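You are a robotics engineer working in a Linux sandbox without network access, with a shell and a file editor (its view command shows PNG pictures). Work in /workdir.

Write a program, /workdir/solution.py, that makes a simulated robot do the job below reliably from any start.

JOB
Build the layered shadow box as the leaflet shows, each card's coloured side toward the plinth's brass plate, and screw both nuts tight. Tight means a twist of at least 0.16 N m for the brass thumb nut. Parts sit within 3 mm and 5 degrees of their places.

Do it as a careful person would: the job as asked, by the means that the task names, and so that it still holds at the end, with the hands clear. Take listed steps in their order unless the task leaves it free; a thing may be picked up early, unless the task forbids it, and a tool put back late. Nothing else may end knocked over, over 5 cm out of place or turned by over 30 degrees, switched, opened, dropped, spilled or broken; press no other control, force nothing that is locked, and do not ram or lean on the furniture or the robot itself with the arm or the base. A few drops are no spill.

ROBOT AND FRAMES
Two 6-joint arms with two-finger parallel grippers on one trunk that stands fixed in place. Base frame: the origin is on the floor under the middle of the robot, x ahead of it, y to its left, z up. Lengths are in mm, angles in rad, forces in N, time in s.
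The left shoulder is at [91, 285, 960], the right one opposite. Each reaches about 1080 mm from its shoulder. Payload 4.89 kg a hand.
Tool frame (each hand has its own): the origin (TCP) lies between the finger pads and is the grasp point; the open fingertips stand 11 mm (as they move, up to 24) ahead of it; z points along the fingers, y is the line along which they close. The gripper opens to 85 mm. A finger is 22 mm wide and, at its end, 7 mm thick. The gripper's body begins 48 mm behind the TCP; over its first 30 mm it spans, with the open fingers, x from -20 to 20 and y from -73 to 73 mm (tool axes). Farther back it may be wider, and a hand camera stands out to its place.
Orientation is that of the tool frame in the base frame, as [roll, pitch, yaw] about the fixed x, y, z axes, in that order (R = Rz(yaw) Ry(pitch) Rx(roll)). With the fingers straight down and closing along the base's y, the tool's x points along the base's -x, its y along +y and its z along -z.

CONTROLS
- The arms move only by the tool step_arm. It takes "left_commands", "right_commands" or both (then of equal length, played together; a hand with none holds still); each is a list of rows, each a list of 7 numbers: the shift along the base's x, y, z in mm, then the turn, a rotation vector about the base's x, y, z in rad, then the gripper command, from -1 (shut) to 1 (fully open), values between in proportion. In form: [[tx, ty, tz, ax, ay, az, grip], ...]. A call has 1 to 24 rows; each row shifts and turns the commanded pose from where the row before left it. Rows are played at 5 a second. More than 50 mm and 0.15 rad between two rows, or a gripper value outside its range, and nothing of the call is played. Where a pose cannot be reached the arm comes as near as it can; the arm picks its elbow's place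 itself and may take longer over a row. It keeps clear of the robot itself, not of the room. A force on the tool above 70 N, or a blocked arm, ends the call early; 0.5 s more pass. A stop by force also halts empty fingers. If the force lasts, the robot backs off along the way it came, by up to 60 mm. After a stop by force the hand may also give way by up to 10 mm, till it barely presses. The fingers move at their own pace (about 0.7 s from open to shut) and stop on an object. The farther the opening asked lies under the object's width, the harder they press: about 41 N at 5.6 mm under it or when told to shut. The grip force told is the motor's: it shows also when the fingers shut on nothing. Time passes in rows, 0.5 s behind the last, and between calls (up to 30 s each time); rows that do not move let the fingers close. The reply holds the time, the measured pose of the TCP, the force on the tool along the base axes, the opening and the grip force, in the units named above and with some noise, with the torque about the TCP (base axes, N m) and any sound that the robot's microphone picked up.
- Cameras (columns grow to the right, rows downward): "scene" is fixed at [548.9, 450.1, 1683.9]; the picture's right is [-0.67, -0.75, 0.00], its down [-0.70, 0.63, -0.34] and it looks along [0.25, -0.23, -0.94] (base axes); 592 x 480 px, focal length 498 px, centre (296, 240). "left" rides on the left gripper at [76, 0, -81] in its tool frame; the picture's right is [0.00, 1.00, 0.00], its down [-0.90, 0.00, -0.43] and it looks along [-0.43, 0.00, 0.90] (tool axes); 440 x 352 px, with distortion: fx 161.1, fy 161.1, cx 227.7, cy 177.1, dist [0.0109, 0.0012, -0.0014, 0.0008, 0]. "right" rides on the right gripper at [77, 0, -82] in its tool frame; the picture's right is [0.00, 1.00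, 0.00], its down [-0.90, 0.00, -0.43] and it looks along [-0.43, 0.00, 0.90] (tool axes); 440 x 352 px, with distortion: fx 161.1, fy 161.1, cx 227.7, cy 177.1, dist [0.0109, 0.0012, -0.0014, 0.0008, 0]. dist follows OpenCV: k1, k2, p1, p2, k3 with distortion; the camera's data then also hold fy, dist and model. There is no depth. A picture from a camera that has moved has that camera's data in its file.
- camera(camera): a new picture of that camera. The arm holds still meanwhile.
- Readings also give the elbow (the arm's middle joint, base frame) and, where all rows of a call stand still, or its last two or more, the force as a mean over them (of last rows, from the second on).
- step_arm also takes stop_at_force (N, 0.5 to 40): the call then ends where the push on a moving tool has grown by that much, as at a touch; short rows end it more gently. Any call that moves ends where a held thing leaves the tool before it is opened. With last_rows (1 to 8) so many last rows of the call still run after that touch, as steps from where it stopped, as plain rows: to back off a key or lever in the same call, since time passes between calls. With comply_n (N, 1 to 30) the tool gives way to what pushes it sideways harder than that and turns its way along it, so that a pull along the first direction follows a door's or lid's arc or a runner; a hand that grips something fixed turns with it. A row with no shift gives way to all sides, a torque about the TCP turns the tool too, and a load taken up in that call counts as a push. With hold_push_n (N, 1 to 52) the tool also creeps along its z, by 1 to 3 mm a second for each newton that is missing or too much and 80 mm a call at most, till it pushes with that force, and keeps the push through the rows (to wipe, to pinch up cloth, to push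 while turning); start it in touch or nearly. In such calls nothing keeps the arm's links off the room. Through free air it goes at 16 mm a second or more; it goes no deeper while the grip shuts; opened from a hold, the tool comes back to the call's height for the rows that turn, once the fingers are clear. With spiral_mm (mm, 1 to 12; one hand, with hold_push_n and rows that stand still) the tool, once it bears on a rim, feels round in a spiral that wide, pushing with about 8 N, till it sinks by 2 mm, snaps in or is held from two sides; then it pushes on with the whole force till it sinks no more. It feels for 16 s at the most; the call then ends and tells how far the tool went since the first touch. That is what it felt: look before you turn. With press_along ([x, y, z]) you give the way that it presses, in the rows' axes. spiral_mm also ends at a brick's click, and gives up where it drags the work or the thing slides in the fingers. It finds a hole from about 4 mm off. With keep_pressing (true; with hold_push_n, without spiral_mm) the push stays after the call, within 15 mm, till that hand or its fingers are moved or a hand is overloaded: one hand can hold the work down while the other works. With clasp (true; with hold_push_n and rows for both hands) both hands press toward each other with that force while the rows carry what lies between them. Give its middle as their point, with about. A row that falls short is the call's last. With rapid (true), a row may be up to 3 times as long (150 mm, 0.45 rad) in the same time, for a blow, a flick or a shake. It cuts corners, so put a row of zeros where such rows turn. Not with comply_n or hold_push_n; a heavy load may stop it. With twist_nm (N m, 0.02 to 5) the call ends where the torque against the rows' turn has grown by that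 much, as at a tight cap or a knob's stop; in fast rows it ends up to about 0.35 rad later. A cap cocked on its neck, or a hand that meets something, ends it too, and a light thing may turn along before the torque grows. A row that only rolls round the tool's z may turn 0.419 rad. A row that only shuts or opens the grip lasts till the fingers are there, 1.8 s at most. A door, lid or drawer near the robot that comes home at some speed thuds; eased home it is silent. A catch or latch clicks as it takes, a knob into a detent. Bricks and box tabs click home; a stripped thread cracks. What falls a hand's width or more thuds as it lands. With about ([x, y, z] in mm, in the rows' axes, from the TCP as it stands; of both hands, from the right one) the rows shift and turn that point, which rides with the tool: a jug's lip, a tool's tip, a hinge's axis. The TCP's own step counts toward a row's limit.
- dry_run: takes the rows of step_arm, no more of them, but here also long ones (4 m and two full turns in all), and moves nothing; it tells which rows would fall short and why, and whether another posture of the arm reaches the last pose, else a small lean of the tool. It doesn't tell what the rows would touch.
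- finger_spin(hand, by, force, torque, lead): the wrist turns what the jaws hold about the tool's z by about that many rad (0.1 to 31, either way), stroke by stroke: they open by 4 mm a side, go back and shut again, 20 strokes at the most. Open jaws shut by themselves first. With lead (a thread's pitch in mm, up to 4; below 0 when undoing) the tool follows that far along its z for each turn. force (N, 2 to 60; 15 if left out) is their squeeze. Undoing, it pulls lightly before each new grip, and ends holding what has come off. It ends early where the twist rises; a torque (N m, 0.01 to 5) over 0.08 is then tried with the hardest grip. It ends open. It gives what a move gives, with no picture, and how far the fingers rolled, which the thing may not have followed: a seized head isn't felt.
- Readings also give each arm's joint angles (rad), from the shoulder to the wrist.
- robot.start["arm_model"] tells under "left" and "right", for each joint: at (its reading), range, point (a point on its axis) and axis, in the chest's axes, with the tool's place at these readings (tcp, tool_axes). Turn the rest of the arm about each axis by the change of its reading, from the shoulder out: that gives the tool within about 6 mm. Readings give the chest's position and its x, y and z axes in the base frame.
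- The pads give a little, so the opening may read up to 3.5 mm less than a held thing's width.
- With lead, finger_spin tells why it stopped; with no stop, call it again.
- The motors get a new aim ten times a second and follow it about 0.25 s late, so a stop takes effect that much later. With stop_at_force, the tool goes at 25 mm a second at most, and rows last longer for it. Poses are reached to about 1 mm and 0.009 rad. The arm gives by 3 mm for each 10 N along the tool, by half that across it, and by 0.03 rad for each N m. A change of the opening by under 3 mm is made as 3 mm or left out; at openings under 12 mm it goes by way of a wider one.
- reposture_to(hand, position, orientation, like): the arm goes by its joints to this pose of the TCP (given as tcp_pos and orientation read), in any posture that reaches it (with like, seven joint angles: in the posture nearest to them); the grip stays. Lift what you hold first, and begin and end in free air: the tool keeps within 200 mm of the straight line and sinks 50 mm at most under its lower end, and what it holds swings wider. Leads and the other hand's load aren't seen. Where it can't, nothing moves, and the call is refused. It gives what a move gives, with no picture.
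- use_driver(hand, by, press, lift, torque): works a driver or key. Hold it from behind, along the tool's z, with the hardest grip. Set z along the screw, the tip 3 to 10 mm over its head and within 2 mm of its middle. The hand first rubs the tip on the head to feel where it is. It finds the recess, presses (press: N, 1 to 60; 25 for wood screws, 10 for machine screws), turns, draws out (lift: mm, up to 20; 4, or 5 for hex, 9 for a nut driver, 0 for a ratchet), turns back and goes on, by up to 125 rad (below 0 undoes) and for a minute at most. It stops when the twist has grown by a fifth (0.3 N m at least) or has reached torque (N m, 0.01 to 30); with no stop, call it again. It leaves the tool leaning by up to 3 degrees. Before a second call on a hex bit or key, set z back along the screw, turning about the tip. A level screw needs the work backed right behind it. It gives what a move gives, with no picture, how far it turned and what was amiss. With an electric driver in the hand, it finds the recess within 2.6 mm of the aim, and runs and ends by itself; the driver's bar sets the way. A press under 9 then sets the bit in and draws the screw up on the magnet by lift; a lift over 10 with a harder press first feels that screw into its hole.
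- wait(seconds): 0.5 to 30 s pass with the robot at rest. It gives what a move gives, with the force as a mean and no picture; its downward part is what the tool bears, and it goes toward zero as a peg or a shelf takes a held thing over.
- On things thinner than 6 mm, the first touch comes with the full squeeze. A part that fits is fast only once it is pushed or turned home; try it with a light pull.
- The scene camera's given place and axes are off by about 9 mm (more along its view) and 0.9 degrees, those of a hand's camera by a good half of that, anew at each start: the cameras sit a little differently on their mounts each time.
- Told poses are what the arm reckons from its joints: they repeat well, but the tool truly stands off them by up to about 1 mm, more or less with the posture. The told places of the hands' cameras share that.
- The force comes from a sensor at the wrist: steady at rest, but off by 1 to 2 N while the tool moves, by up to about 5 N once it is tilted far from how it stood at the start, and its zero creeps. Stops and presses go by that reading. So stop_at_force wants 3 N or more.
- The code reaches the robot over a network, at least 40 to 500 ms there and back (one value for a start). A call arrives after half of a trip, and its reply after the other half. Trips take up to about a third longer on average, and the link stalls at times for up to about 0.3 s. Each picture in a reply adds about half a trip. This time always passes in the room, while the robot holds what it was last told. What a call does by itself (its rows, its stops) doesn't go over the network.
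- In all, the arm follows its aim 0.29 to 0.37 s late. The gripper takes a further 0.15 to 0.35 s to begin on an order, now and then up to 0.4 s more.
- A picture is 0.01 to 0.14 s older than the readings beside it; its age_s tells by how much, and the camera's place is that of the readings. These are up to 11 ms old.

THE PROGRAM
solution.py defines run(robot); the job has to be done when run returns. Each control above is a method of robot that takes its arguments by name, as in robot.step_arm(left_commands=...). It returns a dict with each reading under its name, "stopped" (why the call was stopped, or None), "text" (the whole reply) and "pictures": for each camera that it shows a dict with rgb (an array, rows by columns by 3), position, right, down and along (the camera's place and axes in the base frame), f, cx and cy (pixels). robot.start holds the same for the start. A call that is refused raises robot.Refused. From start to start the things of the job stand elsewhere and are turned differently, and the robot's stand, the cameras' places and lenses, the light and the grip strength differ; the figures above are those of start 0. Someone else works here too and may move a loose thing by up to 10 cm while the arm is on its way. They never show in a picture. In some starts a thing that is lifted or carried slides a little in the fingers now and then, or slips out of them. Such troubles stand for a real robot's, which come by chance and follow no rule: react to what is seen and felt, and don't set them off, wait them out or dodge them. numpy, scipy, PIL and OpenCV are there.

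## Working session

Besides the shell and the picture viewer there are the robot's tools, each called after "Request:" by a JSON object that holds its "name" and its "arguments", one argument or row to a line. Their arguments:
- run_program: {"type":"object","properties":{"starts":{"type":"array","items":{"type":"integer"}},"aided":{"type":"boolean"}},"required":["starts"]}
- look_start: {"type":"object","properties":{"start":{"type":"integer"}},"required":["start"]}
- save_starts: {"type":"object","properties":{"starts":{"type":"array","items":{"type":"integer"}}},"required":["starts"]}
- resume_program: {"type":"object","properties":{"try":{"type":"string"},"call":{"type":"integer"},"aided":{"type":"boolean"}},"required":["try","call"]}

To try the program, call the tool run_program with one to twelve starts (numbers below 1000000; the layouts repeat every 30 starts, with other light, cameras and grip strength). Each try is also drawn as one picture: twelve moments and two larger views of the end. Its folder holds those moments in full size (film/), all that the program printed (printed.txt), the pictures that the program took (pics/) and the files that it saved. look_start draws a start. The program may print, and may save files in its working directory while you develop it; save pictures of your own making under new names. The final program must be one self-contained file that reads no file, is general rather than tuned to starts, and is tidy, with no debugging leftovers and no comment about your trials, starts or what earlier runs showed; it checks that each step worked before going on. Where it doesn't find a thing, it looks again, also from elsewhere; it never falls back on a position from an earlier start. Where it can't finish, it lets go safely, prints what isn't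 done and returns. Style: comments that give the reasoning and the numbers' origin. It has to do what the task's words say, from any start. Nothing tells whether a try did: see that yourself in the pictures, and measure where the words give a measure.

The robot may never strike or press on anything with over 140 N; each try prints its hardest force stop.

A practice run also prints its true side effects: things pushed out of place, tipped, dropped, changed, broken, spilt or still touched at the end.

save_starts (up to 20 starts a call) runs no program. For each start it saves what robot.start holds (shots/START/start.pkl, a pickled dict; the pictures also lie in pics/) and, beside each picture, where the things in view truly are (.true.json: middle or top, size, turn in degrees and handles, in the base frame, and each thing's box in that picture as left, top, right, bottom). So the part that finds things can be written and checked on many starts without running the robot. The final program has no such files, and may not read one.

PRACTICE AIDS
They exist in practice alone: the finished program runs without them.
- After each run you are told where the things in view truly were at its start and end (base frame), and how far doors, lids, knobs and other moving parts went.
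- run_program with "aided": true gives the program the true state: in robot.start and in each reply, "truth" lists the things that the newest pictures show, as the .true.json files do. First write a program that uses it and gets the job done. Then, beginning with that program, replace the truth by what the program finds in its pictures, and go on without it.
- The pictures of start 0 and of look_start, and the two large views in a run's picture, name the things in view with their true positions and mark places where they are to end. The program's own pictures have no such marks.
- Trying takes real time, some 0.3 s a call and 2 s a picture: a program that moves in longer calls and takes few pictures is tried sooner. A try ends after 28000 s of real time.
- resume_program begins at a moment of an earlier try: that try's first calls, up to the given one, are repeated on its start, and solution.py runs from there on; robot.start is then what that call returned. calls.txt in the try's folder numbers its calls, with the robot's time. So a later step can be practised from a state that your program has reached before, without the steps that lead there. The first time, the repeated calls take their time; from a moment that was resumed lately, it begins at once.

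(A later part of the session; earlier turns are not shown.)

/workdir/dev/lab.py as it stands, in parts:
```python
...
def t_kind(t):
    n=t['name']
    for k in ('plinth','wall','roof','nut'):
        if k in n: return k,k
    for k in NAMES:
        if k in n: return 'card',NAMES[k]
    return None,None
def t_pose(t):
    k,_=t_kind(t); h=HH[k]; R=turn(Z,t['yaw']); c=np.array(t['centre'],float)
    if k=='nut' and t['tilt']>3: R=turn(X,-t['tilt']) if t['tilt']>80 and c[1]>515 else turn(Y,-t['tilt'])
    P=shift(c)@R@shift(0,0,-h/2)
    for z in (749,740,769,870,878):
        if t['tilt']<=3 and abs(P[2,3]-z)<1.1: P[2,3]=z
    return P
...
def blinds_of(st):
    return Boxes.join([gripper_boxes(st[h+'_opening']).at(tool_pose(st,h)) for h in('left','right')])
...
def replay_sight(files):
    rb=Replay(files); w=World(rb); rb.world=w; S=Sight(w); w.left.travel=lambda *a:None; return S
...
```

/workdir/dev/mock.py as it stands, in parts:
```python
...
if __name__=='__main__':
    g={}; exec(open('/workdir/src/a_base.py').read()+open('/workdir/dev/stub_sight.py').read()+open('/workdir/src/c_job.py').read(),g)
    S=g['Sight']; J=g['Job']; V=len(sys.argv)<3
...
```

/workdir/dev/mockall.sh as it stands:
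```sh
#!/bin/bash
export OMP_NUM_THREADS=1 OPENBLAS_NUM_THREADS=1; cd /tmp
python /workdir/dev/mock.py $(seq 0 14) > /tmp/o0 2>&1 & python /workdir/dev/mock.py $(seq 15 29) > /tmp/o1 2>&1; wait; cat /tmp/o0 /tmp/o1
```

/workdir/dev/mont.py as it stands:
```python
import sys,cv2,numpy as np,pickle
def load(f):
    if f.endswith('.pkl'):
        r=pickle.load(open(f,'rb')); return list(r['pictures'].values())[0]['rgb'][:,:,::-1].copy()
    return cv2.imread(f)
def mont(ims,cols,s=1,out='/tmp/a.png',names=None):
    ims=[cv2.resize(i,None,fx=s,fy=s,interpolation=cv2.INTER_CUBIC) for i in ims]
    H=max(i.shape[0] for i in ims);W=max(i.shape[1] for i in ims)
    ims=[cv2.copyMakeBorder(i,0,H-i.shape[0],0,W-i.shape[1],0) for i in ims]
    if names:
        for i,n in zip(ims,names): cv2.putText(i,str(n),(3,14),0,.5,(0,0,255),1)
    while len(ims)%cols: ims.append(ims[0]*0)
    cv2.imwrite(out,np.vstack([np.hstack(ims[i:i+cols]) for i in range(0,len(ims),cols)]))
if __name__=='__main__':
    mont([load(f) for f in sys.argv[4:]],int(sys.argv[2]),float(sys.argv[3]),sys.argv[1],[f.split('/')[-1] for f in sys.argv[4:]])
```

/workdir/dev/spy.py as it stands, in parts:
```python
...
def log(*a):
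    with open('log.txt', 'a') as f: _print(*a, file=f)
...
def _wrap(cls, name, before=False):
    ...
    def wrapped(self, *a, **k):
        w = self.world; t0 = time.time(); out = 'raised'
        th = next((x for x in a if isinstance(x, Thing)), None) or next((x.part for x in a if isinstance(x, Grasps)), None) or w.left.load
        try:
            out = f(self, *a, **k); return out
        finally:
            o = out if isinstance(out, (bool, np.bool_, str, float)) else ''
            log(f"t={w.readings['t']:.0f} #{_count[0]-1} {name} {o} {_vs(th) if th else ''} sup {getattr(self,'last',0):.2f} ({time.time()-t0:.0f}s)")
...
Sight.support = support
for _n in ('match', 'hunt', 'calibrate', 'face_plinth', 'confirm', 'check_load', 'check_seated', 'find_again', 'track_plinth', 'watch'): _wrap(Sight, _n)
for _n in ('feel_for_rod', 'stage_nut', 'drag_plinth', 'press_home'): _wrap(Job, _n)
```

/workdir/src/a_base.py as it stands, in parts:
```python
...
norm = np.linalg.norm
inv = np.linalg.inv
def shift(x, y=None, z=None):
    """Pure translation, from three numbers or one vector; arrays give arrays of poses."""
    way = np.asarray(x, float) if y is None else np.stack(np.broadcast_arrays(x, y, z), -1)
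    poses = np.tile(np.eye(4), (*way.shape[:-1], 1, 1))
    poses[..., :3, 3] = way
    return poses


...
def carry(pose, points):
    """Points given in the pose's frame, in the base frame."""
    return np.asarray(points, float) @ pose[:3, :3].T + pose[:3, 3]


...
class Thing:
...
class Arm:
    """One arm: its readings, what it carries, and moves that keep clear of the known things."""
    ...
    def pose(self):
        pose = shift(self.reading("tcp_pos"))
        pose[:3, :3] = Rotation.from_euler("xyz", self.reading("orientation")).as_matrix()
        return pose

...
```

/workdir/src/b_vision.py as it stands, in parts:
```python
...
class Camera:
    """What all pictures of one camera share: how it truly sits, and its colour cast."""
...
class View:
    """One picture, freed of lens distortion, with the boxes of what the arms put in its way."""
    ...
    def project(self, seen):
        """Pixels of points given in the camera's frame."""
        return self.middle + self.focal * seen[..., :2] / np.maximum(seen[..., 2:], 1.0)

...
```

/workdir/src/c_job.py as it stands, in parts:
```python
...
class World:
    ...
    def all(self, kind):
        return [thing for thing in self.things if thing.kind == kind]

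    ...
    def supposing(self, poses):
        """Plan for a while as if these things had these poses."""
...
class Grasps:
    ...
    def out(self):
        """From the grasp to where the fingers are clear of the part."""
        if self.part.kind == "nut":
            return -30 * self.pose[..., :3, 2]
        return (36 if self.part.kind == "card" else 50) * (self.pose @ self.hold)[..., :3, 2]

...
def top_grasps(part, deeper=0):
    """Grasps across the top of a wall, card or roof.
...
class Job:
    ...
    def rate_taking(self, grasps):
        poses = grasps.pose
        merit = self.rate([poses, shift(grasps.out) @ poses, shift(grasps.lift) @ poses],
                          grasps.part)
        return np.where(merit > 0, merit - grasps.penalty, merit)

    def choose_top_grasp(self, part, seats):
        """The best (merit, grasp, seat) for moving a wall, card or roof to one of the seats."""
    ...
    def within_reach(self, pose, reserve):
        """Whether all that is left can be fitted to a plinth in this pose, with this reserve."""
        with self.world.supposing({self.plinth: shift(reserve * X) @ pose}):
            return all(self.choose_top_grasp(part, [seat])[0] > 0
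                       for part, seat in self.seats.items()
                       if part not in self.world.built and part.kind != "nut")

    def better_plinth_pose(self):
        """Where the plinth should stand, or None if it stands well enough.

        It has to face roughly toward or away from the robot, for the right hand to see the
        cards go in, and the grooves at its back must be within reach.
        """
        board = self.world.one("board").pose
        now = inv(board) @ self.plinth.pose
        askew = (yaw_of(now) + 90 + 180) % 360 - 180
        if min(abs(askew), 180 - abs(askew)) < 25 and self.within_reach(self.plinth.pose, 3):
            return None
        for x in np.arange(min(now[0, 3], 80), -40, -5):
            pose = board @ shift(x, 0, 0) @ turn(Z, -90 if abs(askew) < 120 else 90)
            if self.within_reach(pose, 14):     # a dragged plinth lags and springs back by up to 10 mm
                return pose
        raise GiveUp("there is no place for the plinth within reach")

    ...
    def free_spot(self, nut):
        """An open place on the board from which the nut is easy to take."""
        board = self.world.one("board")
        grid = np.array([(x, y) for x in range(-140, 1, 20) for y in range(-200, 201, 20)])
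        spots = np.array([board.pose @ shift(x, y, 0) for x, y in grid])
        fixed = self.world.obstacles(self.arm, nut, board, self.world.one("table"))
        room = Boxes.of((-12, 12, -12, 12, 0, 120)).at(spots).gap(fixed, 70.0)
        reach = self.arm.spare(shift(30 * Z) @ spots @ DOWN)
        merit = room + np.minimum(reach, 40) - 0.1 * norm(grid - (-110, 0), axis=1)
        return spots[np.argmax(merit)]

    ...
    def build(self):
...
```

```bash
cd /workdir; python - <<'EOF'
p='src/c_job.py'; s=open(p).read()
s=s.replace("merit = room + np.minimum(reach, 40) - 0.1 * norm(grid - (-110, 0), axis=1)","merit = room + 2 * np.minimum(room, 35) + np.minimum(reach, 40) - 0.1 * norm(grid - (-110, 0), axis=1)")
s=s.replace("for y in range(-200, 201, 20)])","for y in range(-220, 221, 20)])")
old=s[s.index("        with self.world.supposing({self.plinth: shift(reserve * X) @ pose}):"):s.index("    def better_plinth_pose")]
new='''        parts = [part for part in self.seats if part not in self.world.built and part.kind != "nut"
                 and self.rate_taking(top_grasps(part)).max() > 0]
        with self.world.supposing({self.plinth: shift(reserve * X) @ pose}):
            return all(self.choose_top_grasp(part, [self.seats[part]])[0] > 0 for part in parts)

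'''
s=s.replace(old,new); open(p,'w').write(s)
p='dev/spy.py'; s=open(p).read()
s=s[:s.index("for _n in ('match'")]+'''for _n in ('match', 'calibrate', 'confirm', 'check_load', 'height_over_seat', 'find_again', 'watch'): _wrap(Sight, _n)
for _n in ('feel_for_rod', 'stage_nut', 'press_home', 'spin'): _wrap(Job, _n)
_take = Arm.take
_seen = {}
def take(self, reply):
    if reply.get('stopped') and 'torque asked' not in reply['stopped']: log(f"   t={reply['t']} stopped: {reply['stopped'][:90]} tcp {np.array(reply[self.hand + '_tcp_pos'])}")
    return _take(self, reply)
Arm.take = take
'''
s=s.replace("o = out if isinstance(out, (bool, np.bool_, str, float)) else ''","o = round(out, 1) if isinstance(out, float) else (out[0][-22:], round(out[1], 1)) if isinstance(out, tuple) else out if isinstance(out, (bool, np.bool_, str)) else ''")
open(p,'w').write(s)
EOF
cat > dev/build.sh <<'EOF'
#!/bin/bash
# dev/build.sh [extra files]: writes solution.py
cd /workdir; cat src/a_base.py src/b_vision.py src/b_sight.py src/c_job.py "$@" > solution.py; python -m py_compile solution.py && wc -l solution.py
EOF
chmod +x dev/build.sh; dev/build.sh dev/spy.py; cd /tmp; python /workdir/dev/mock.py 28 25 9
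```

```text
1911 solution.py
== start 28   at nut [650. 395. 749.] 0 0   at nut [670. 255. 749.] 0 10 | OK | sim 652.3 calls 155 cpu 16.2
== start 25   at nut [650. 395. 749.] 0 0   at nut [670. 255. 749.] 0 10 | OK | sim 642.9 calls 153 cpu 11.2
== start 9   at plinth [870. 305. 749.] 0 1   at nut [720. 305. 749.] 0 10   at nut [720. 305. 749.] 0 11 | OK | sim 644.1 calls 159 cpu 12.9
```

Request:
{"name": "run_program", "arguments": {
  "starts": [61,63,69,78],
  "aided": true
}}

```text
start 61: the program ran to its end; ended at 313 s after 98 calls; force stops 0; side effects: none; picture: runs/013_start61/film.png
truly, at the start (base frame, mm): weighted plinth middle [855.0, 255.0, 820.0], turned -90.0 degrees; grooved side wall middle [719.0, 73.0, 799.0], turned 180.0 degrees; grooved side wall middle [659.0, 73.0, 799.0], turned 0.0 degrees; yellow sky card middle [790.0, 437.0, 799.0], turned -90.0 degrees; pink mountain card middle [795.0, 73.0, 799.0], turned -90.0 degrees; purple hill card middle [930.0, 437.0, 799.0], turned -90.0 degrees; blue sail card middle [930.0, 73.0, 799.0], turned -90.0 degrees; green tree card middle [860.0, 437.0, 799.0], turned -90.0 degrees; black grass card middle [720.0, 437.0, 799.0], turned -90.0 degrees; clear pane middle [862.0, 73.0, 799.0], turned -90.0 degrees; crested roof middle [694.0, 255.0, 768.0], turned -90.0 degrees; brass thumb nut middle [828.0, 525.0, 752.0], turned 175.0 degrees; brass thumb nut middle [825.0, 381.0, 756.0], turned 149.0 degrees; cream project board middle [790.0, 255.0, 754.0], turned -90.0 degrees
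truly, at the end (base frame, mm): weighted plinth middle [855.0, 255.0, 820.0], turned -90.0 degrees; grooved side wall middle [854.0, 188.0, 819.0], turned 90.0 degrees; grooved side wall middle [855.0, 322.0, 819.0], turned -90.0 degrees; yellow sky card middle [790.0, 437.0, 799.0], turned -90.0 degrees; pink mountain card middle [795.0, 73.0, 799.0], turned -90.0 degrees; purple hill card middle [930.0, 437.0, 799.0], turned -90.0 degrees; blue sail card middle [930.0, 73.0, 799.0], turned -90.0 degrees; green tree card middle [860.0, 437.0, 799.0], turned -90.0 degrees; black grass card middle [720.0, 437.0, 799.0], turned -90.0 degrees; clear pane middle [862.0, 73.0, 799.0], turned -90.0 degrees; crested roof middle [694.0, 255.0, 768.0], turned -90.0 degrees; brass thumb nut middle [825.0, 381.0, 756.0], turned 149.0 degrees; cream project board middle [790.0, 255.0, 754.0], turned -90.0 degrees
Trying again, because the yellow card is not where it was.
Stopped, because the yellow card cannot be reached. Not fitted: yellow card, pink card, purple card, blue card, green card, black card, clear pane, roof, nut, nut.

start 63: the program ran to its end; ended at 151 s after 24 calls; force stops 0; side effects: none; picture: runs/013_start63/film.png
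truly, at the start (base frame, mm): weighted plinth middle [855.0, 255.0, 820.0], turned -90.0 degrees; grooved side wall middle [719.0, 73.0, 799.0], turned 180.0 degrees; grooved side wall middle [659.0, 73.0, 799.0], turned 0.0 degrees; yellow sky card middle [790.0, 437.0, 799.0], turned -90.0 degrees; pink mountain card middle [795.0, 73.0, 799.0], turned -90.0 degrees; purple hill card middle [930.0, 437.0, 799.0], turned -90.0 degrees; blue sail card middle [930.0, 73.0, 799.0], turned -90.0 degrees; green tree card middle [860.0, 437.0, 799.0], turned -90.0 degrees; black grass card middle [720.0, 437.0, 799.0], turned -90.0 degrees; clear pane middle [862.0, 73.0, 799.0], turned -90.0 degrees; crested roof middle [694.0, 255.0, 768.0], turned -90.0 degrees; brass thumb nut middle [601.0, 322.0, 749.0], turned 92.0 degrees; brass thumb nut middle [655.0, 559.0, 747.0], turned -111.0 degrees
truly, at the end (base frame, mm): weighted plinth middle [855.0, 255.0, 820.0], turned -90.0 degrees; grooved side wall middle [719.0, 73.0, 799.0], turned 180.0 degrees; grooved side wall middle [659.0, 73.0, 799.0], turned 0.0 degrees; yellow sky card middle [790.0, 437.0, 799.0], turned -90.0 degrees; pink mountain card middle [795.0, 73.0, 799.0], turned -90.0 degrees; purple hill card middle [930.0, 437.0, 799.0], turned -90.0 degrees; blue sail card middle [930.0, 73.0, 799.0], turned -90.0 degrees; green tree card middle [860.0, 437.0, 799.0], turned -90.0 degrees; black grass card middle [720.0, 437.0, 799.0], turned -90.0 degrees; clear pane middle [862.0, 73.0, 799.0], turned -90.0 degrees; crested roof middle [694.0, 255.0, 768.0], turned -90.0 degrees; brass thumb nut middle [601.0, 322.0, 749.0], turned 92.0 degrees; brass thumb nut middle [655.0, 559.0, 747.0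], turned -111.0 degrees; cream project board middle [790.0, 255.0, 754.0], turned -90.0 degrees
Stopped, because the nut is nowhere to be seen. Not fitted: all parts.

start 69: the program ran to its end; ended at 617 s after 239 calls; force stops 0; side effects: none; picture: runs/013_start69/film.png
truly, at the start (base frame, mm): weighted plinth middle [905.0, 305.0, 820.0], turned -90.0 degrees; grooved side wall middle [769.0, 123.0, 799.0], turned 180.0 degrees; grooved side wall middle [709.0, 123.0, 799.0], turned 0.0 degrees; yellow sky card middle [840.0, 487.0, 799.0], turned -90.0 degrees; pink mountain card middle [845.0, 123.0, 799.0], turned -90.0 degrees; purple hill card middle [980.0, 487.0, 799.0], turned -90.0 degrees; blue sail card middle [980.0, 123.0, 799.0], turned -90.0 degrees; green tree card middle [910.0, 487.0, 799.0], turned -90.0 degrees; black grass card middle [770.0, 487.0, 799.0], turned -90.0 degrees; clear pane middle [912.0, 123.0, 799.0], turned -90.0 degrees; crested roof middle [744.0, 305.0, 768.0], turned -90.0 degrees; brass thumb nut middle [948.0, 514.0, 756.0], turned 10.0 degrees; brass thumb nut middle [727.0, 516.0, 756.0], turned 81.0 degrees
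truly, at the end (base frame, mm): weighted plinth middle [875.0, 304.0, 820.0], turned -88.0 degrees; grooved side wall middle [877.0, 237.0, 819.0], turned 92.0 degrees; grooved side wall middle [873.0, 371.0, 819.0], turned -88.0 degrees; yellow sky card middle [917.0, 306.0, 819.0], turned -88.0 degrees; pink mountain card middle [903.0, 305.0, 819.0], turned -88.0 degrees; purple hill card middle [889.0, 304.0, 819.0], turned -88.0 degrees; blue sail card middle [875.0, 304.0, 819.0], turned -88.0 degrees; green tree card middle [861.0, 304.0, 819.0], turned -88.0 degrees; black grass card middle [770.0, 487.0, 799.0], turned -90.0 degrees; clear pane middle [912.0, 123.0, 799.0], turned -90.0 degrees; crested roof middle [744.0, 305.0, 768.0], turned -90.0 degrees; brass thumb nut middle [948.0, 514.0, 756.0], turned 10.0 degrees; brass thumb nut middle [727.0, 516.0, 756.0], turned 81.0 degrees; cream project board middle [840.0, 305.0, 754.0], turned -90.0 degrees
the purple card stands 10 mm high and is pressed home
the green card stands 11 mm high and is pressed home
the green card stands 11 mm high and is pressed home
the green card stands 13 mm high and is pressed home
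Trying again, because the green card does not sit in its place.
Stopped, because the green card cannot be reached. Not fitted: green card, black card, clear pane, roof, nut, nut.

start 78: the program ran to its end; ended at 133 s after 25 calls; force stops 0; side effects: none; picture: runs/013_start78/film.png
truly, at the start (base frame, mm): weighted plinth middle [870.0, 242.0, 820.0], turned -176.0 degrees; grooved side wall middle [719.0, 73.0, 799.0], turned 180.0 degrees; grooved side wall middle [659.0, 73.0, 799.0], turned 0.0 degrees; yellow sky card middle [790.0, 437.0, 799.0], turned -90.0 degrees; pink mountain card middle [795.0, 73.0, 799.0], turned -90.0 degrees; purple hill card middle [930.0, 437.0, 799.0], turned -90.0 degrees; blue sail card middle [930.0, 73.0, 799.0], turned -90.0 degrees; green tree card middle [860.0, 437.0, 799.0], turned -90.0 degrees; black grass card middle [720.0, 437.0, 799.0], turned -90.0 degrees; clear pane middle [862.0, 73.0, 799.0], turned -90.0 degrees; crested roof middle [694.0, 255.0, 768.0], turned -90.0 degrees; brass thumb nut middle [626.0, 524.0, 752.0], turned 1.0 degrees; brass thumb nut middle [678.0, 480.0, 756.0], turned -142.0 degrees
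truly, at the end (base frame, mm): weighted plinth middle [870.0, 242.0, 820.0], turned -176.0 degrees; grooved side wall middle [719.0, 73.0, 799.0], turned 180.0 degrees; grooved side wall middle [659.0, 73.0, 799.0], turned 0.0 degrees; yellow sky card middle [790.0, 437.0, 799.0], turned -90.0 degrees; pink mountain card middle [795.0, 73.0, 799.0], turned -90.0 degrees; purple hill card middle [930.0, 437.0, 799.0], turned -90.0 degrees; blue sail card middle [930.0, 73.0, 799.0], turned -90.0 degrees; green tree card middle [860.0, 437.0, 799.0], turned -90.0 degrees; black grass card middle [720.0, 437.0, 799.0], turned -90.0 degrees; clear pane middle [862.0, 73.0, 799.0], turned -90.0 degrees; crested roof middle [694.0, 255.0, 768.0], turned -90.0 degrees; brass thumb nut middle [626.0, 524.0, 752.0], turned 1.0 degrees; brass thumb nut middle [678.0, 480.0, 756.0], turned -142.0 degrees; cream project board middle [790.0, 255.0, 754.0], turned -90.0 degrees
Stopped, because the plinth is nowhere to be seen. Not fitted: all parts.
```

```bash
cd /workdir; for s in 61 63 78; do echo == $s; cut -c1-170 runs/013_start$s/log.txt | sed -E 's/ +/ /g' | grep -v -E "match True (roof|wall)" ; done
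```

```text
== 61
t=25 #5 calibrate sup 0.83 (26s)
t=25 #5 match True plinth [853.8 255.1 819.5] yaw 90.0 tilt 0.0 | err [-1.2 0.1 -0.5] yaw -90.0 tilt 0 sup 0.61 (6s)
t=25 #5 match True nut [824.6 379.2 759.1] yaw 158.6 tilt 109.3 | err [-0.4 -1.8 3.1] yaw 149.0 tilt 0 sup 0.47 (4s)
t=62 #7 match True nut [824.9 381. 760. ] yaw 64.2 tilt 169.5 | err [-0.1 0. 4. ] yaw 149.0 tilt 0 sup 0.59 (1s)
t=62 #7 match True nut [815.4 518.3 757. ] yaw -61.3 tilt 86.6 | err [ -9.6 137.3 1. ] yaw 149.0 tilt 0 sup 0.36 (4s)
t=84 #9 match False nut [825.6 525.3 759.5] yaw 95.1 tilt 143.6 | err [-2.4 0.3 7.5] yaw 175.0 tilt 90 sup 0.29 (2s)
t=84 #9 match True nut [820.9 525.8 755.4] yaw -139.7 tilt 122.7 | err [-7.1 0.8 3.4] yaw 175.0 tilt 90 sup 0.37 (3s)
t=106 #11 match True nut [827.2 529.5 752.9] yaw -115.7 tilt 148.7 | err [-0.8 4.5 0.9] yaw 175.0 tilt 90 sup 0.34 (2s)
t=119 #12 confirm True wall [658.6 73.3 799.5] yaw -0.1 tilt 0.0 | err [-0.4 0.3 0.5] yaw 0.0 tilt 0 sup 0.79 (1s)
t=131 #13 confirm True plinth [854.6 255. 819.5] yaw -90.1 tilt 0.0 | err [-0.4 -0. -0.5] yaw -90.0 tilt 0 sup 0.41 (0s)
t=131 #13 check_load wall [853.6 322.1 955.6] yaw -90.1 tilt 0.3 | err [0.6 0.1 0.6] yaw -90.0 tilt 1 sup 0.65 (1s)
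 t=138.6 stopped: stopped in row 9 (left hand): the force on the tool changed by as much as was asked; the c tcp [855.5 321.7 970.9]
t=149 #13 feel_for_rod wall [854.7 322.4 846.2] yaw -90.0 tilt 1.5 | err [ 1.7 0.4 -108.8] yaw -90.0 tilt 1 sup 0.00 (37s)
t=154 #14 height_over_seat 0.6 wall [854.6 322.4 819.5] yaw -90.2 tilt 0.0 | err [-0.4 0.4 0.5] yaw -90.0 tilt 0 sup 0.76 (1s)
t=160 #15 confirm True wall [718.7 73.4 799.5] yaw 179.9 tilt 0.0 | err [-0.3 0.4 0.5] yaw 180.0 tilt 0 sup 0.68 (1s)
t=175 #16 confirm True plinth [854.7 255.3 819.5] yaw -90.3 tilt 0.0 | err [-0.3 0.3 -0.5] yaw -90.0 tilt 0 sup 0.84 (0s)
t=175 #16 check_load wall [853.1 187.6 956.2] yaw 89.7 tilt 0.3 | err [0.1 0.6 0.2] yaw 90.0 tilt 0 sup 0.55 (1s)
t=190 #17 height_over_seat 0.4 wall [854.4 188.3 819.5] yaw 89.8 tilt 0.0 | err [0.4 0.3 0.5] yaw 90.0 tilt 0 sup 0.62 (1s)
t=196 #18 watch sup 0.66 (6s)
t=202 #19 confirm False yellow card [789.4 436.7 799. ] yaw -90.1 tilt 0.0 | err [-0.6 -0.3 0. ] yaw -90.0 tilt 0 sup 0.29 (1s)
PRINT Trying again, because the yellow card is not where it was.
t=210 #21 match False yellow card [789.4 437.3 789.7] yaw 89.8 tilt 179.9 | err [-0.6 0.3 -9.3] yaw -90.0 tilt 0 sup 0.75 (2s)
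t=229 #22 match False yellow card [789.5 437.3 789.7] yaw 89.8 tilt 179.8 | err [-0.5 0.3 -9.3] yaw -90.0 tilt 0 sup 0.76 (2s)
t=246 #23 match False yellow card [789.4 437.3 789.8] yaw 89.8 tilt 179.9 | err [-0.6 0.3 -9.2] yaw -90.0 tilt 0 sup 0.72 (3s)
t=255 #24 match False yellow card [789.4 437.3 789.7] yaw 89.8 tilt 179.9 | err [-0.6 0.3 -9.3] yaw -90.0 tilt 0 sup 0.69 (3s)
t=265 #25 match True yellow card [790.8 436.8 799.2] yaw 90.2 tilt 177.6 | err [ 0.8 -0.2 0.2] yaw -90.0 tilt 0 sup 0.56 (3s)
t=277 #27 match False yellow card [789.8 437.8 790.9] yaw 90.0 tilt 179.8 | err [-0.2 0.8 -8.1] yaw -90.0 tilt 0 sup 0.82 (2s)
t=277 #27 match True yellow card [789.6 437.2 797.6] yaw 89.9 tilt 179.4 | err [-0.4 0.2 -1.4] yaw -90.0 tilt 0 sup 0.55 (3s)
t=301 #29 match True yellow card [790.4 436.1 792.4] yaw 91.8 tilt 179.7 | err [ 0.4 -0.9 -6.6] yaw -90.0 tilt 0 sup 0.68 (2s)
t=301 #29 find_again yellow card [790.4 436.1 792.4] yaw 91.8 tilt 179.7 | err [ 0.4 -0.9 -6.6] yaw -90.0 tilt 0 sup 0.68 (131s)
PRINT Stopped, because the yellow card cannot be reached. Not fitted: yellow card, pink card, purple card, blue card, green card, black card, clear pane, roof, nut, nut.
== 63
t=29 #5 calibrate sup 0.83 (28s)
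t=29 #5 match True plinth [854.6 254.6 819.5] yaw 90.1 tilt 0.0 | err [-0.4 -0.4 -0.5] yaw -90.0 tilt 0 sup 0.65 (6s)
t=29 #5 match False nut [658.8 563.2 751.9] yaw 19.0 tilt 129.6 | err [3.8 4.2 4.9] yaw -111.0 tilt 0 sup 0.28 (3s)
t=65 #6 match False nut [654.9 562.5 754. ] yaw -113.3 tilt 143.4 | err [-0.1 3.5 7. ] yaw -111.0 tilt 0 sup 0.26 (3s)
t=65 #6 match False nut [656.6 564.7 751.6] yaw -167.2 tilt 158.3 | err [1.6 5.7 4.6] yaw -111.0 tilt 0 sup 0.26 (3s)
t=65 #6 match False nut [651.5 562.7 751.6] yaw 9.7 tilt 150.3 | err [-3.5 3.7 4.6] yaw -111.0 tilt 0 sup 0.27 (3s)
t=88 #7 match False nut [658.6 564.2 753.8] yaw -178.5 tilt 134.0 | err [3.6 5.2 6.8] yaw -111.0 tilt 0 sup 0.27 (2s)
t=100 #8 match False nut [657.2 565.5 751.2] yaw 1.3 tilt 136.3 | err [2.2 6.5 4.2] yaw -111.0 tilt 0 sup 0.26 (3s)
t=100 #8 match False nut [658.5 562.6 751.1] yaw -92.6 tilt 138.6 | err [3.5 3.6 4.1] yaw -111.0 tilt 0 sup 0.25 (4s)
t=118 #9 match False nut [649.2 561. 750.7] yaw 149.5 tilt 153.1 | err [-5.8 2. 3.7] yaw -111.0 tilt 0 sup 0.29 (3s)
t=118 #9 match False nut [649.5 562.7 749.7] yaw -15.0 tilt 160.3 | err [-5.5 3.7 2.7] yaw -111.0 tilt 0 sup 0.28 (3s)
t=118 #9 match False nut [649.2 563.3 750.2] yaw 16.3 tilt 157.7 | err [-5.8 4.3 3.2] yaw -111.0 tilt 0 sup 0.28 (3s)
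PRINT Stopped, because the nut is nowhere to be seen. Not fitted: all parts.
== 78
t=27 #5 calibrate sup 0.65 (25s)
t=27 #5 match False plinth [870.5 240.7 819.5] yaw 3.8 tilt 0.0 | err [ 0.5 -1.3 -0.5] yaw -176.0 tilt 0 sup 0.70 (6s)
t=27 #5 match False plinth [870.5 240.7 819.5] yaw 3.8 tilt 0.0 | err [ 0.5 -1.3 -0.5] yaw -176.0 tilt 0 sup 0.70 (6s)
t=27 #5 match False plinth [870.5 240.7 819.5] yaw 3.8 tilt 0.0 | err [ 0.5 -1.3 -0.5] yaw -176.0 tilt 0 sup 0.70 (6s)
t=27 #5 match False plinth [870.5 240.7 819.5] yaw 3.8 tilt 0.0 | err [ 0.5 -1.3 -0.5] yaw -176.0 tilt 0 sup 0.70 (5s)
t=27 #5 match False plinth [870.5 240.7 819.5] yaw 3.8 tilt 0.0 | err [ 0.5 -1.3 -0.5] yaw -176.0 tilt 0 sup 0.70 (3s)
t=27 #5 match False plinth [870.5 240.7 819.5] yaw 3.8 tilt 0.0 | err [ 0.5 -1.3 -0.5] yaw -176.0 tilt 0 sup 0.70 (4s)
t=60 #6 match False plinth [870.6 240.7 819.5] yaw 3.8 tilt 0.0 | err [ 0.6 -1.3 -0.5] yaw -176.0 tilt 0 sup 0.71 (6s)
t=71 #7 match False plinth [870.3 240.8 819.5] yaw 3.9 tilt 0.0 | err [ 0.3 -1.2 -0.5] yaw -176.0 tilt 0 sup 0.68 (7s)
t=88 #8 match False plinth [870.3 240.8 819.5] yaw 3.8 tilt 0.0 | err [ 0.3 -1.2 -0.5] yaw -176.0 tilt 0 sup 0.68 (7s)
t=88 #8 match False plinth [870.3 240.8 819.5] yaw 3.9 tilt 0.0 | err [ 0.3 -1.2 -0.5] yaw -176.0 tilt 0 sup 0.68 (5s)
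t=117 #9 match False plinth [870.3 240.8 819.5] yaw 3.8 tilt 0.0 | err [ 0.3 -1.2 -0.5] yaw -176.0 tilt 0 sup 0.68 (6s)
PRINT Stopped, because the plinth is nowhere to be seen. Not fitted: all parts.
```

```bash
cd /workdir; cut -c1-170 runs/013_start69/log.txt | sed -E 's/ +/ /g; s/yaw [-0-9.]+ tilt [0-9.]+ \| //' | tail -n +6
```

```text
t=31 #5 match True wall [770.1 123.7 799.5] err [1.1 0.7 0.5] yaw 180.0 tilt 0 sup 0.56 (4s)
t=68 #7 match True wall [768. 123.1 799.5] err [-1. 0.1 0.5] yaw 180.0 tilt 0 sup 0.63 (2s)
t=68 #7 match True nut [725.5 512.8 761. ] err [-1.5 -3.2 5. ] yaw 81.0 tilt 0 sup 0.52 (3s)
t=86 #9 match True nut [727.6 515.5 760.4] err [ 0.6 -0.5 4.4] yaw 81.0 tilt 0 sup 0.56 (1s)
t=86 #9 match False nut [726.1 514.8 760.6] err [-0.9 -1.2 4.6] yaw 81.0 tilt 0 sup 0.48 (4s)
t=97 #10 match False nut [725.8 514.5 761.5] err [-1.2 -1.5 5.5] yaw 81.0 tilt 0 sup 0.46 (2s)
t=97 #10 match False nut [725.2 513.8 762.5] err [-1.8 -2.2 6.5] yaw 81.0 tilt 0 sup 0.48 (3s)
t=114 #11 match False nut [726.4 515.2 759.9] err [-0.6 -0.8 3.9] yaw 81.0 tilt 0 sup 0.52 (2s)
t=114 #11 match False nut [726.2 515. 760.7] err [-0.8 -1. 4.7] yaw 81.0 tilt 0 sup 0.51 (2s)
t=132 #12 match True nut [947.6 513.4 756.5] err [-0.4 -0.6 0.5] yaw 10.0 tilt 0 sup 0.63 (4s)
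t=154 #14 match True nut [948. 513.8 759.3] err [ 0. -0.2 3.3] yaw 10.0 tilt 0 sup 0.64 (1s)
t=168 #15 confirm True wall [708.8 122.6 799.5] err [-0.2 -0.4 0.5] yaw 0.0 tilt 0 sup 0.87 (1s)
t=188 #16 confirm True plinth [905. 304.8 819.5] err [-0. -0.2 -0.5] yaw -90.0 tilt 0 sup 0.64 (0s)
t=188 #16 check_load wall [904.5 371.7 957.1] err [ 0.5 -0.3 0.1] yaw -90.0 tilt 0 sup 0.69 (1s)
t=207 #17 height_over_seat 0.1 wall [905. 371.6 819.5] err [-0. -0.4 0.5] yaw -90.0 tilt 0 sup 0.82 (1s)
t=213 #18 confirm True wall [905.1 371.4 819.5] err [ 0.1 -0.6 0.5] yaw -90.0 tilt 0 sup 0.74 (1s)
t=237 #20 match True plinth [900.5 305.8 819.5] err [-0.5 -0.2 -0.5] yaw -88.0 tilt 0 sup 0.64 (1s)
t=247 #22 match True plinth [900.4 305.8 819.5] err [-0.6 -0.2 -0.5] yaw -88.0 tilt 0 sup 0.66 (1s)
t=247 #22 find_again plinth [900.4 305.8 819.5] err [-0.6 -0.2 -0.5] yaw -88.0 tilt 0 sup 0.66 (20s)
t=255 #23 confirm True wall [899.1 372.8 819.5] err [ 0.1 -0.2 0.5] yaw -89.0 tilt 0 sup 0.72 (1s)
t=282 #25 match True plinth [874.5 304.3 819.5] err [-0.5 0.3 -0.5] yaw -88.0 tilt 0 sup 0.68 (1s)
t=292 #27 match True plinth [874.6 304.3 819.5] err [-0.4 0.3 -0.5] yaw -88.0 tilt 0 sup 0.60 (1s)
t=292 #27 find_again plinth [874.6 304.3 819.5] err [-0.4 0.3 -0.5] yaw -88.0 tilt 0 sup 0.60 (21s)
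t=300 #28 confirm True wall [768.6 122.2 799.5] err [-0.4 -0.8 0.5] yaw 180.0 tilt 0 sup 0.75 (1s)
t=319 #29 confirm True plinth [874.5 304. 819.5] err [-0.5 -0. -0.5] yaw -88.0 tilt 0 sup 0.80 (0s)
t=319 #29 check_load wall [877.2 237. 955.4] err [-0.8 -0. -0.6] yaw 91.0 tilt 1 sup 0.65 (1s)
t=337 #30 height_over_seat 0.6 wall [876.8 237.6 819.5] err [-0.2 0.6 0.5] yaw 92.0 tilt 0 sup 0.70 (1s)
t=345 #31 watch sup 0.65 (9s)
t=352 #32 confirm True yellow card [839.7 486.5 799. ] err [-0.3 -0.5 -0. ] yaw -90.0 tilt 0 sup 0.39 (1s)
t=366 #34 confirm True plinth [874.5 304.2 819.5] err [-0.5 0.2 -0.5] yaw -88.0 tilt 0 sup 0.66 (0s)
t=366 #34 check_load yellow card [917.4 306.6 937.2] err [0.4 0.6 0.2] yaw -88.0 tilt 0 sup 0.64 (3s)
t=382 #36 height_over_seat -1.1 yellow card [917.1 305.1 819. ] err [ 0.1 -0.9 0. ] yaw -88.0 tilt 0 sup 0.59 (3s)
t=387 #37 confirm True pink card [844.6 122.6 799. ] err [-0.4 -0.4 -0. ] yaw -90.0 tilt 0 sup 0.57 (1s)
t=405 #39 confirm True plinth [875.1 303.9 819.5] err [ 0.1 -0.1 -0.5] yaw -88.0 tilt 0 sup 0.58 (0s)
t=405 #39 check_load pink card [903. 305.6 936.9] err [-0. 0.6 0.9] yaw -89.0 tilt 0 sup 0.70 (4s)
t=422 #41 height_over_seat 1.6 pink card [903. 304.8 819. ] err [-0. -0.2 0. ] yaw -88.0 tilt 0 sup 0.49 (2s)
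t=427 #42 confirm True purple card [979.8 486.3 799. ] err [-0.2 -0.7 -0. ] yaw -90.0 tilt 0 sup 0.77 (1s)
t=440 #44 confirm True plinth [875.1 304. 819.5] err [ 0.1 0. -0.5] yaw -88.0 tilt 0 sup 0.57 (0s)
t=440 #44 check_load purple card [889.8 305.4 927.4] err [-0.2 0.4 0.4] yaw -88.0 tilt 0 sup 0.75 (3s)
t=443 #46 confirm True plinth [875. 304. 819.5] err [ 0. 0. -0.5] yaw -88.0 tilt 0 sup 0.56 (0s)
t=443 #46 check_load purple card [889. 304.7 936. ] err [-0. 0.7 -0. ] yaw -88.0 tilt 0 sup 0.72 (3s)
t=460 #48 height_over_seat 9.9 purple card [889. 304.5 819. ] err [0. 0.5 0. ] yaw -88.0 tilt 0 sup 0.49 (3s)
PRINT the purple card stands 10 mm high and is pressed home
t=471 #48 press_home purple card [889. 304.5 819. ] err [0. 0.5 0. ] yaw -88.0 tilt 0 sup 0.00 (13s)
t=471 #50 height_over_seat 1.0 purple card [888.9 304.5 819. ] err [-0.1 0.5 0. ] yaw -88.0 tilt 0 sup 0.69 (3s)
t=476 #51 confirm True blue card [979.7 123.6 799. ] err [-0.3 0.6 -0. ] yaw -90.0 tilt 0 sup 0.82 (1s)
t=489 #53 confirm True plinth [875. 304.5 819.5] err [ 0. 0.5 -0.5] yaw -88.0 tilt 0 sup 0.50 (0s)
t=489 #53 check_load blue card [874.6 302.8 935.3] err [-0.4 0.8 0.3] yaw -88.0 tilt 0 sup 0.61 (3s)
t=506 #55 height_over_seat 0.1 blue card [875.3 304.5 819. ] err [0.3 0.5 0. ] yaw -88.0 tilt 0 sup 0.66 (3s)
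t=512 #56 confirm True green card [909.9 486.3 799. ] err [-0.1 -0.7 -0. ] yaw -90.0 tilt 0 sup 0.45 (1s)
t=530 #58 confirm True plinth [874.8 304. 819.5] err [-0.2 0. -0.5] yaw -88.0 tilt 0 sup 0.52 (0s)
t=530 #58 check_load green card [860.8 303.9 936.4] err [-0.2 -0.1 0.4] yaw -88.0 tilt 0 sup 0.47 (3s)
t=548 #60 height_over_seat 10.6 green card [861. 303.4 819. ] err [ 0. -0.6 0. ] yaw -88.0 tilt 0 sup 0.34 (3s)
PRINT the green card stands 11 mm high and is pressed home
t=559 #60 press_home green card [861. 303.4 819. ] err [ 0. -0.6 0. ] yaw -88.0 tilt 0 sup 0.00 (15s)
t=559 #62 height_over_seat 10.8 green card [860.9 303.6 819. ] err [-0.1 -0.4 0. ] yaw -88.0 tilt 0 sup 0.33 (3s)
PRINT the green card stands 11 mm high and is pressed home
t=570 #62 press_home green card [860.9 303.6 819. ] err [-0.1 -0.4 0. ] yaw -88.0 tilt 0 sup 0.00 (15s)
t=570 #64 height_over_seat 12.9 green card [861.1 303.8 819. ] err [ 0.1 -0.2 0. ] yaw -88.0 tilt 0 sup 0.35 (3s)
PRINT the green card stands 13 mm high and is pressed home
t=582 #64 press_home green card [861.1 303.8 819. ] err [ 0.1 -0.2 0. ] yaw -88.0 tilt 0 sup 0.00 (14s)
PRINT Trying again, because the green card does not sit in its place.
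t=592 #66 match True green card [861.1 303.9 818.3] err [ 0.1 -0.1 -0.7] yaw -88.0 tilt 0 sup 0.61 (3s)
t=604 #68 match True green card [852.1 303.9 819.6] err [-8.9 -0.1 0.6] yaw -88.0 tilt 0 sup 0.45 (3s)
t=604 #68 find_again green card [852.1 303.9 819.6] err [-8.9 -0.1 0.6] yaw -88.0 tilt 0 sup 0.45 (26s)
PRINT Stopped, because the green card cannot be reached. Not fitted: green card, black card, clear pane, roof, nut, nut.
```

```bash
cd /workdir; grep roof runs/013_start78/log.txt | cut -c1-150; sed -i 's/^RUNS=.*/RUNS=sorted(glob.glob("\/workdir\/runs\/01[01]_start*"))/' dev/lab.py; cat >> dev/lab.py <<'EOF'
def load_case(f):
    """a view of a spied run with the cameras and things as they were"""
    d=pickle.load(open(f,'rb')); c,p=list(d['pictures'].items())[0]; cam=Camera(); cam.pose,cam.white=d['cameras'][c]
    v=View(p,cam,blinds_of(d['state'])); v.d=d; v.name=f.split('/')[-1][:-4]; return v
def sight_of(v):
    S=replay_sight([]); w=S.world; d=v.d; w.readings=d['state']; w.things=[Thing(*t) for t in d['things']]; w.built={w.things[i]:s for i,s in d['built'].items()}
    for k,(p,wh) in d['cameras'].items(): S.cameras[k].pose,S.cameras[k].white=p,wh
    return S
def truth_things(v): return [Thing(t_kind(t)[1],t_kind(t)[0],t_pose(t)) for t in v.d['truth'] if t_kind(t)[0]]
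def crop(v,point,half=24,s=5):
    p=v.project(carry(inv(v.pose),point)); M=np.array([[s,0,s*(half-p[0])],[0,s,s*(half-p[1])]],float)
    return (cv2.warpAffine(v.light,M,(2*half*s,2*half*s),flags=cv2.INTER_CUBIC).clip(0,1)**(1/2.2)*255).astype(np.uint8)[...,::-1].copy()
EOF
cat > /tmp/v4.py <<'EOF'
exec(open('/workdir/dev/lab.py').read())
ims=[];names=[]
for run,n,p in [(61,6,(825,381,756)),(61,7,(825,381,756)),(61,8,(828,525,752)),(61,9,(828,525,752)),(61,10,(828,525,752)),(61,11,(828,525,752)),(69,8,(727,516,756)),(69,9,(727,516,756)),(69,13,(948,514,756)),(69,14,(948,514,756)),(63,1,(655,559,747)),(63,2,(655,559,747)),(63,6,(655,559,747)),(63,0,(601,322,749)),(63,7,(601,322,749)),(63,9,(601,322,749))]:
    v=load_case(glob.glob(f'/workdir/runs/013_start{run}/{n:03d}*')[0]); ims.append(crop(v,np.array(p,float),22,5)); names.append(f'{run}/{n} {norm(v.pose[:3,3]-p):.0f}')
mont(ims,8,1,names=names)
EOF
python /tmp/v4.py
```

```text
t=27 #5 match True roof [888. 242. 768.] yaw -176.7 tilt 0.0 | err [194. -13.   0.] yaw -90.0 tilt 0 sup 0.60 (9s)
```

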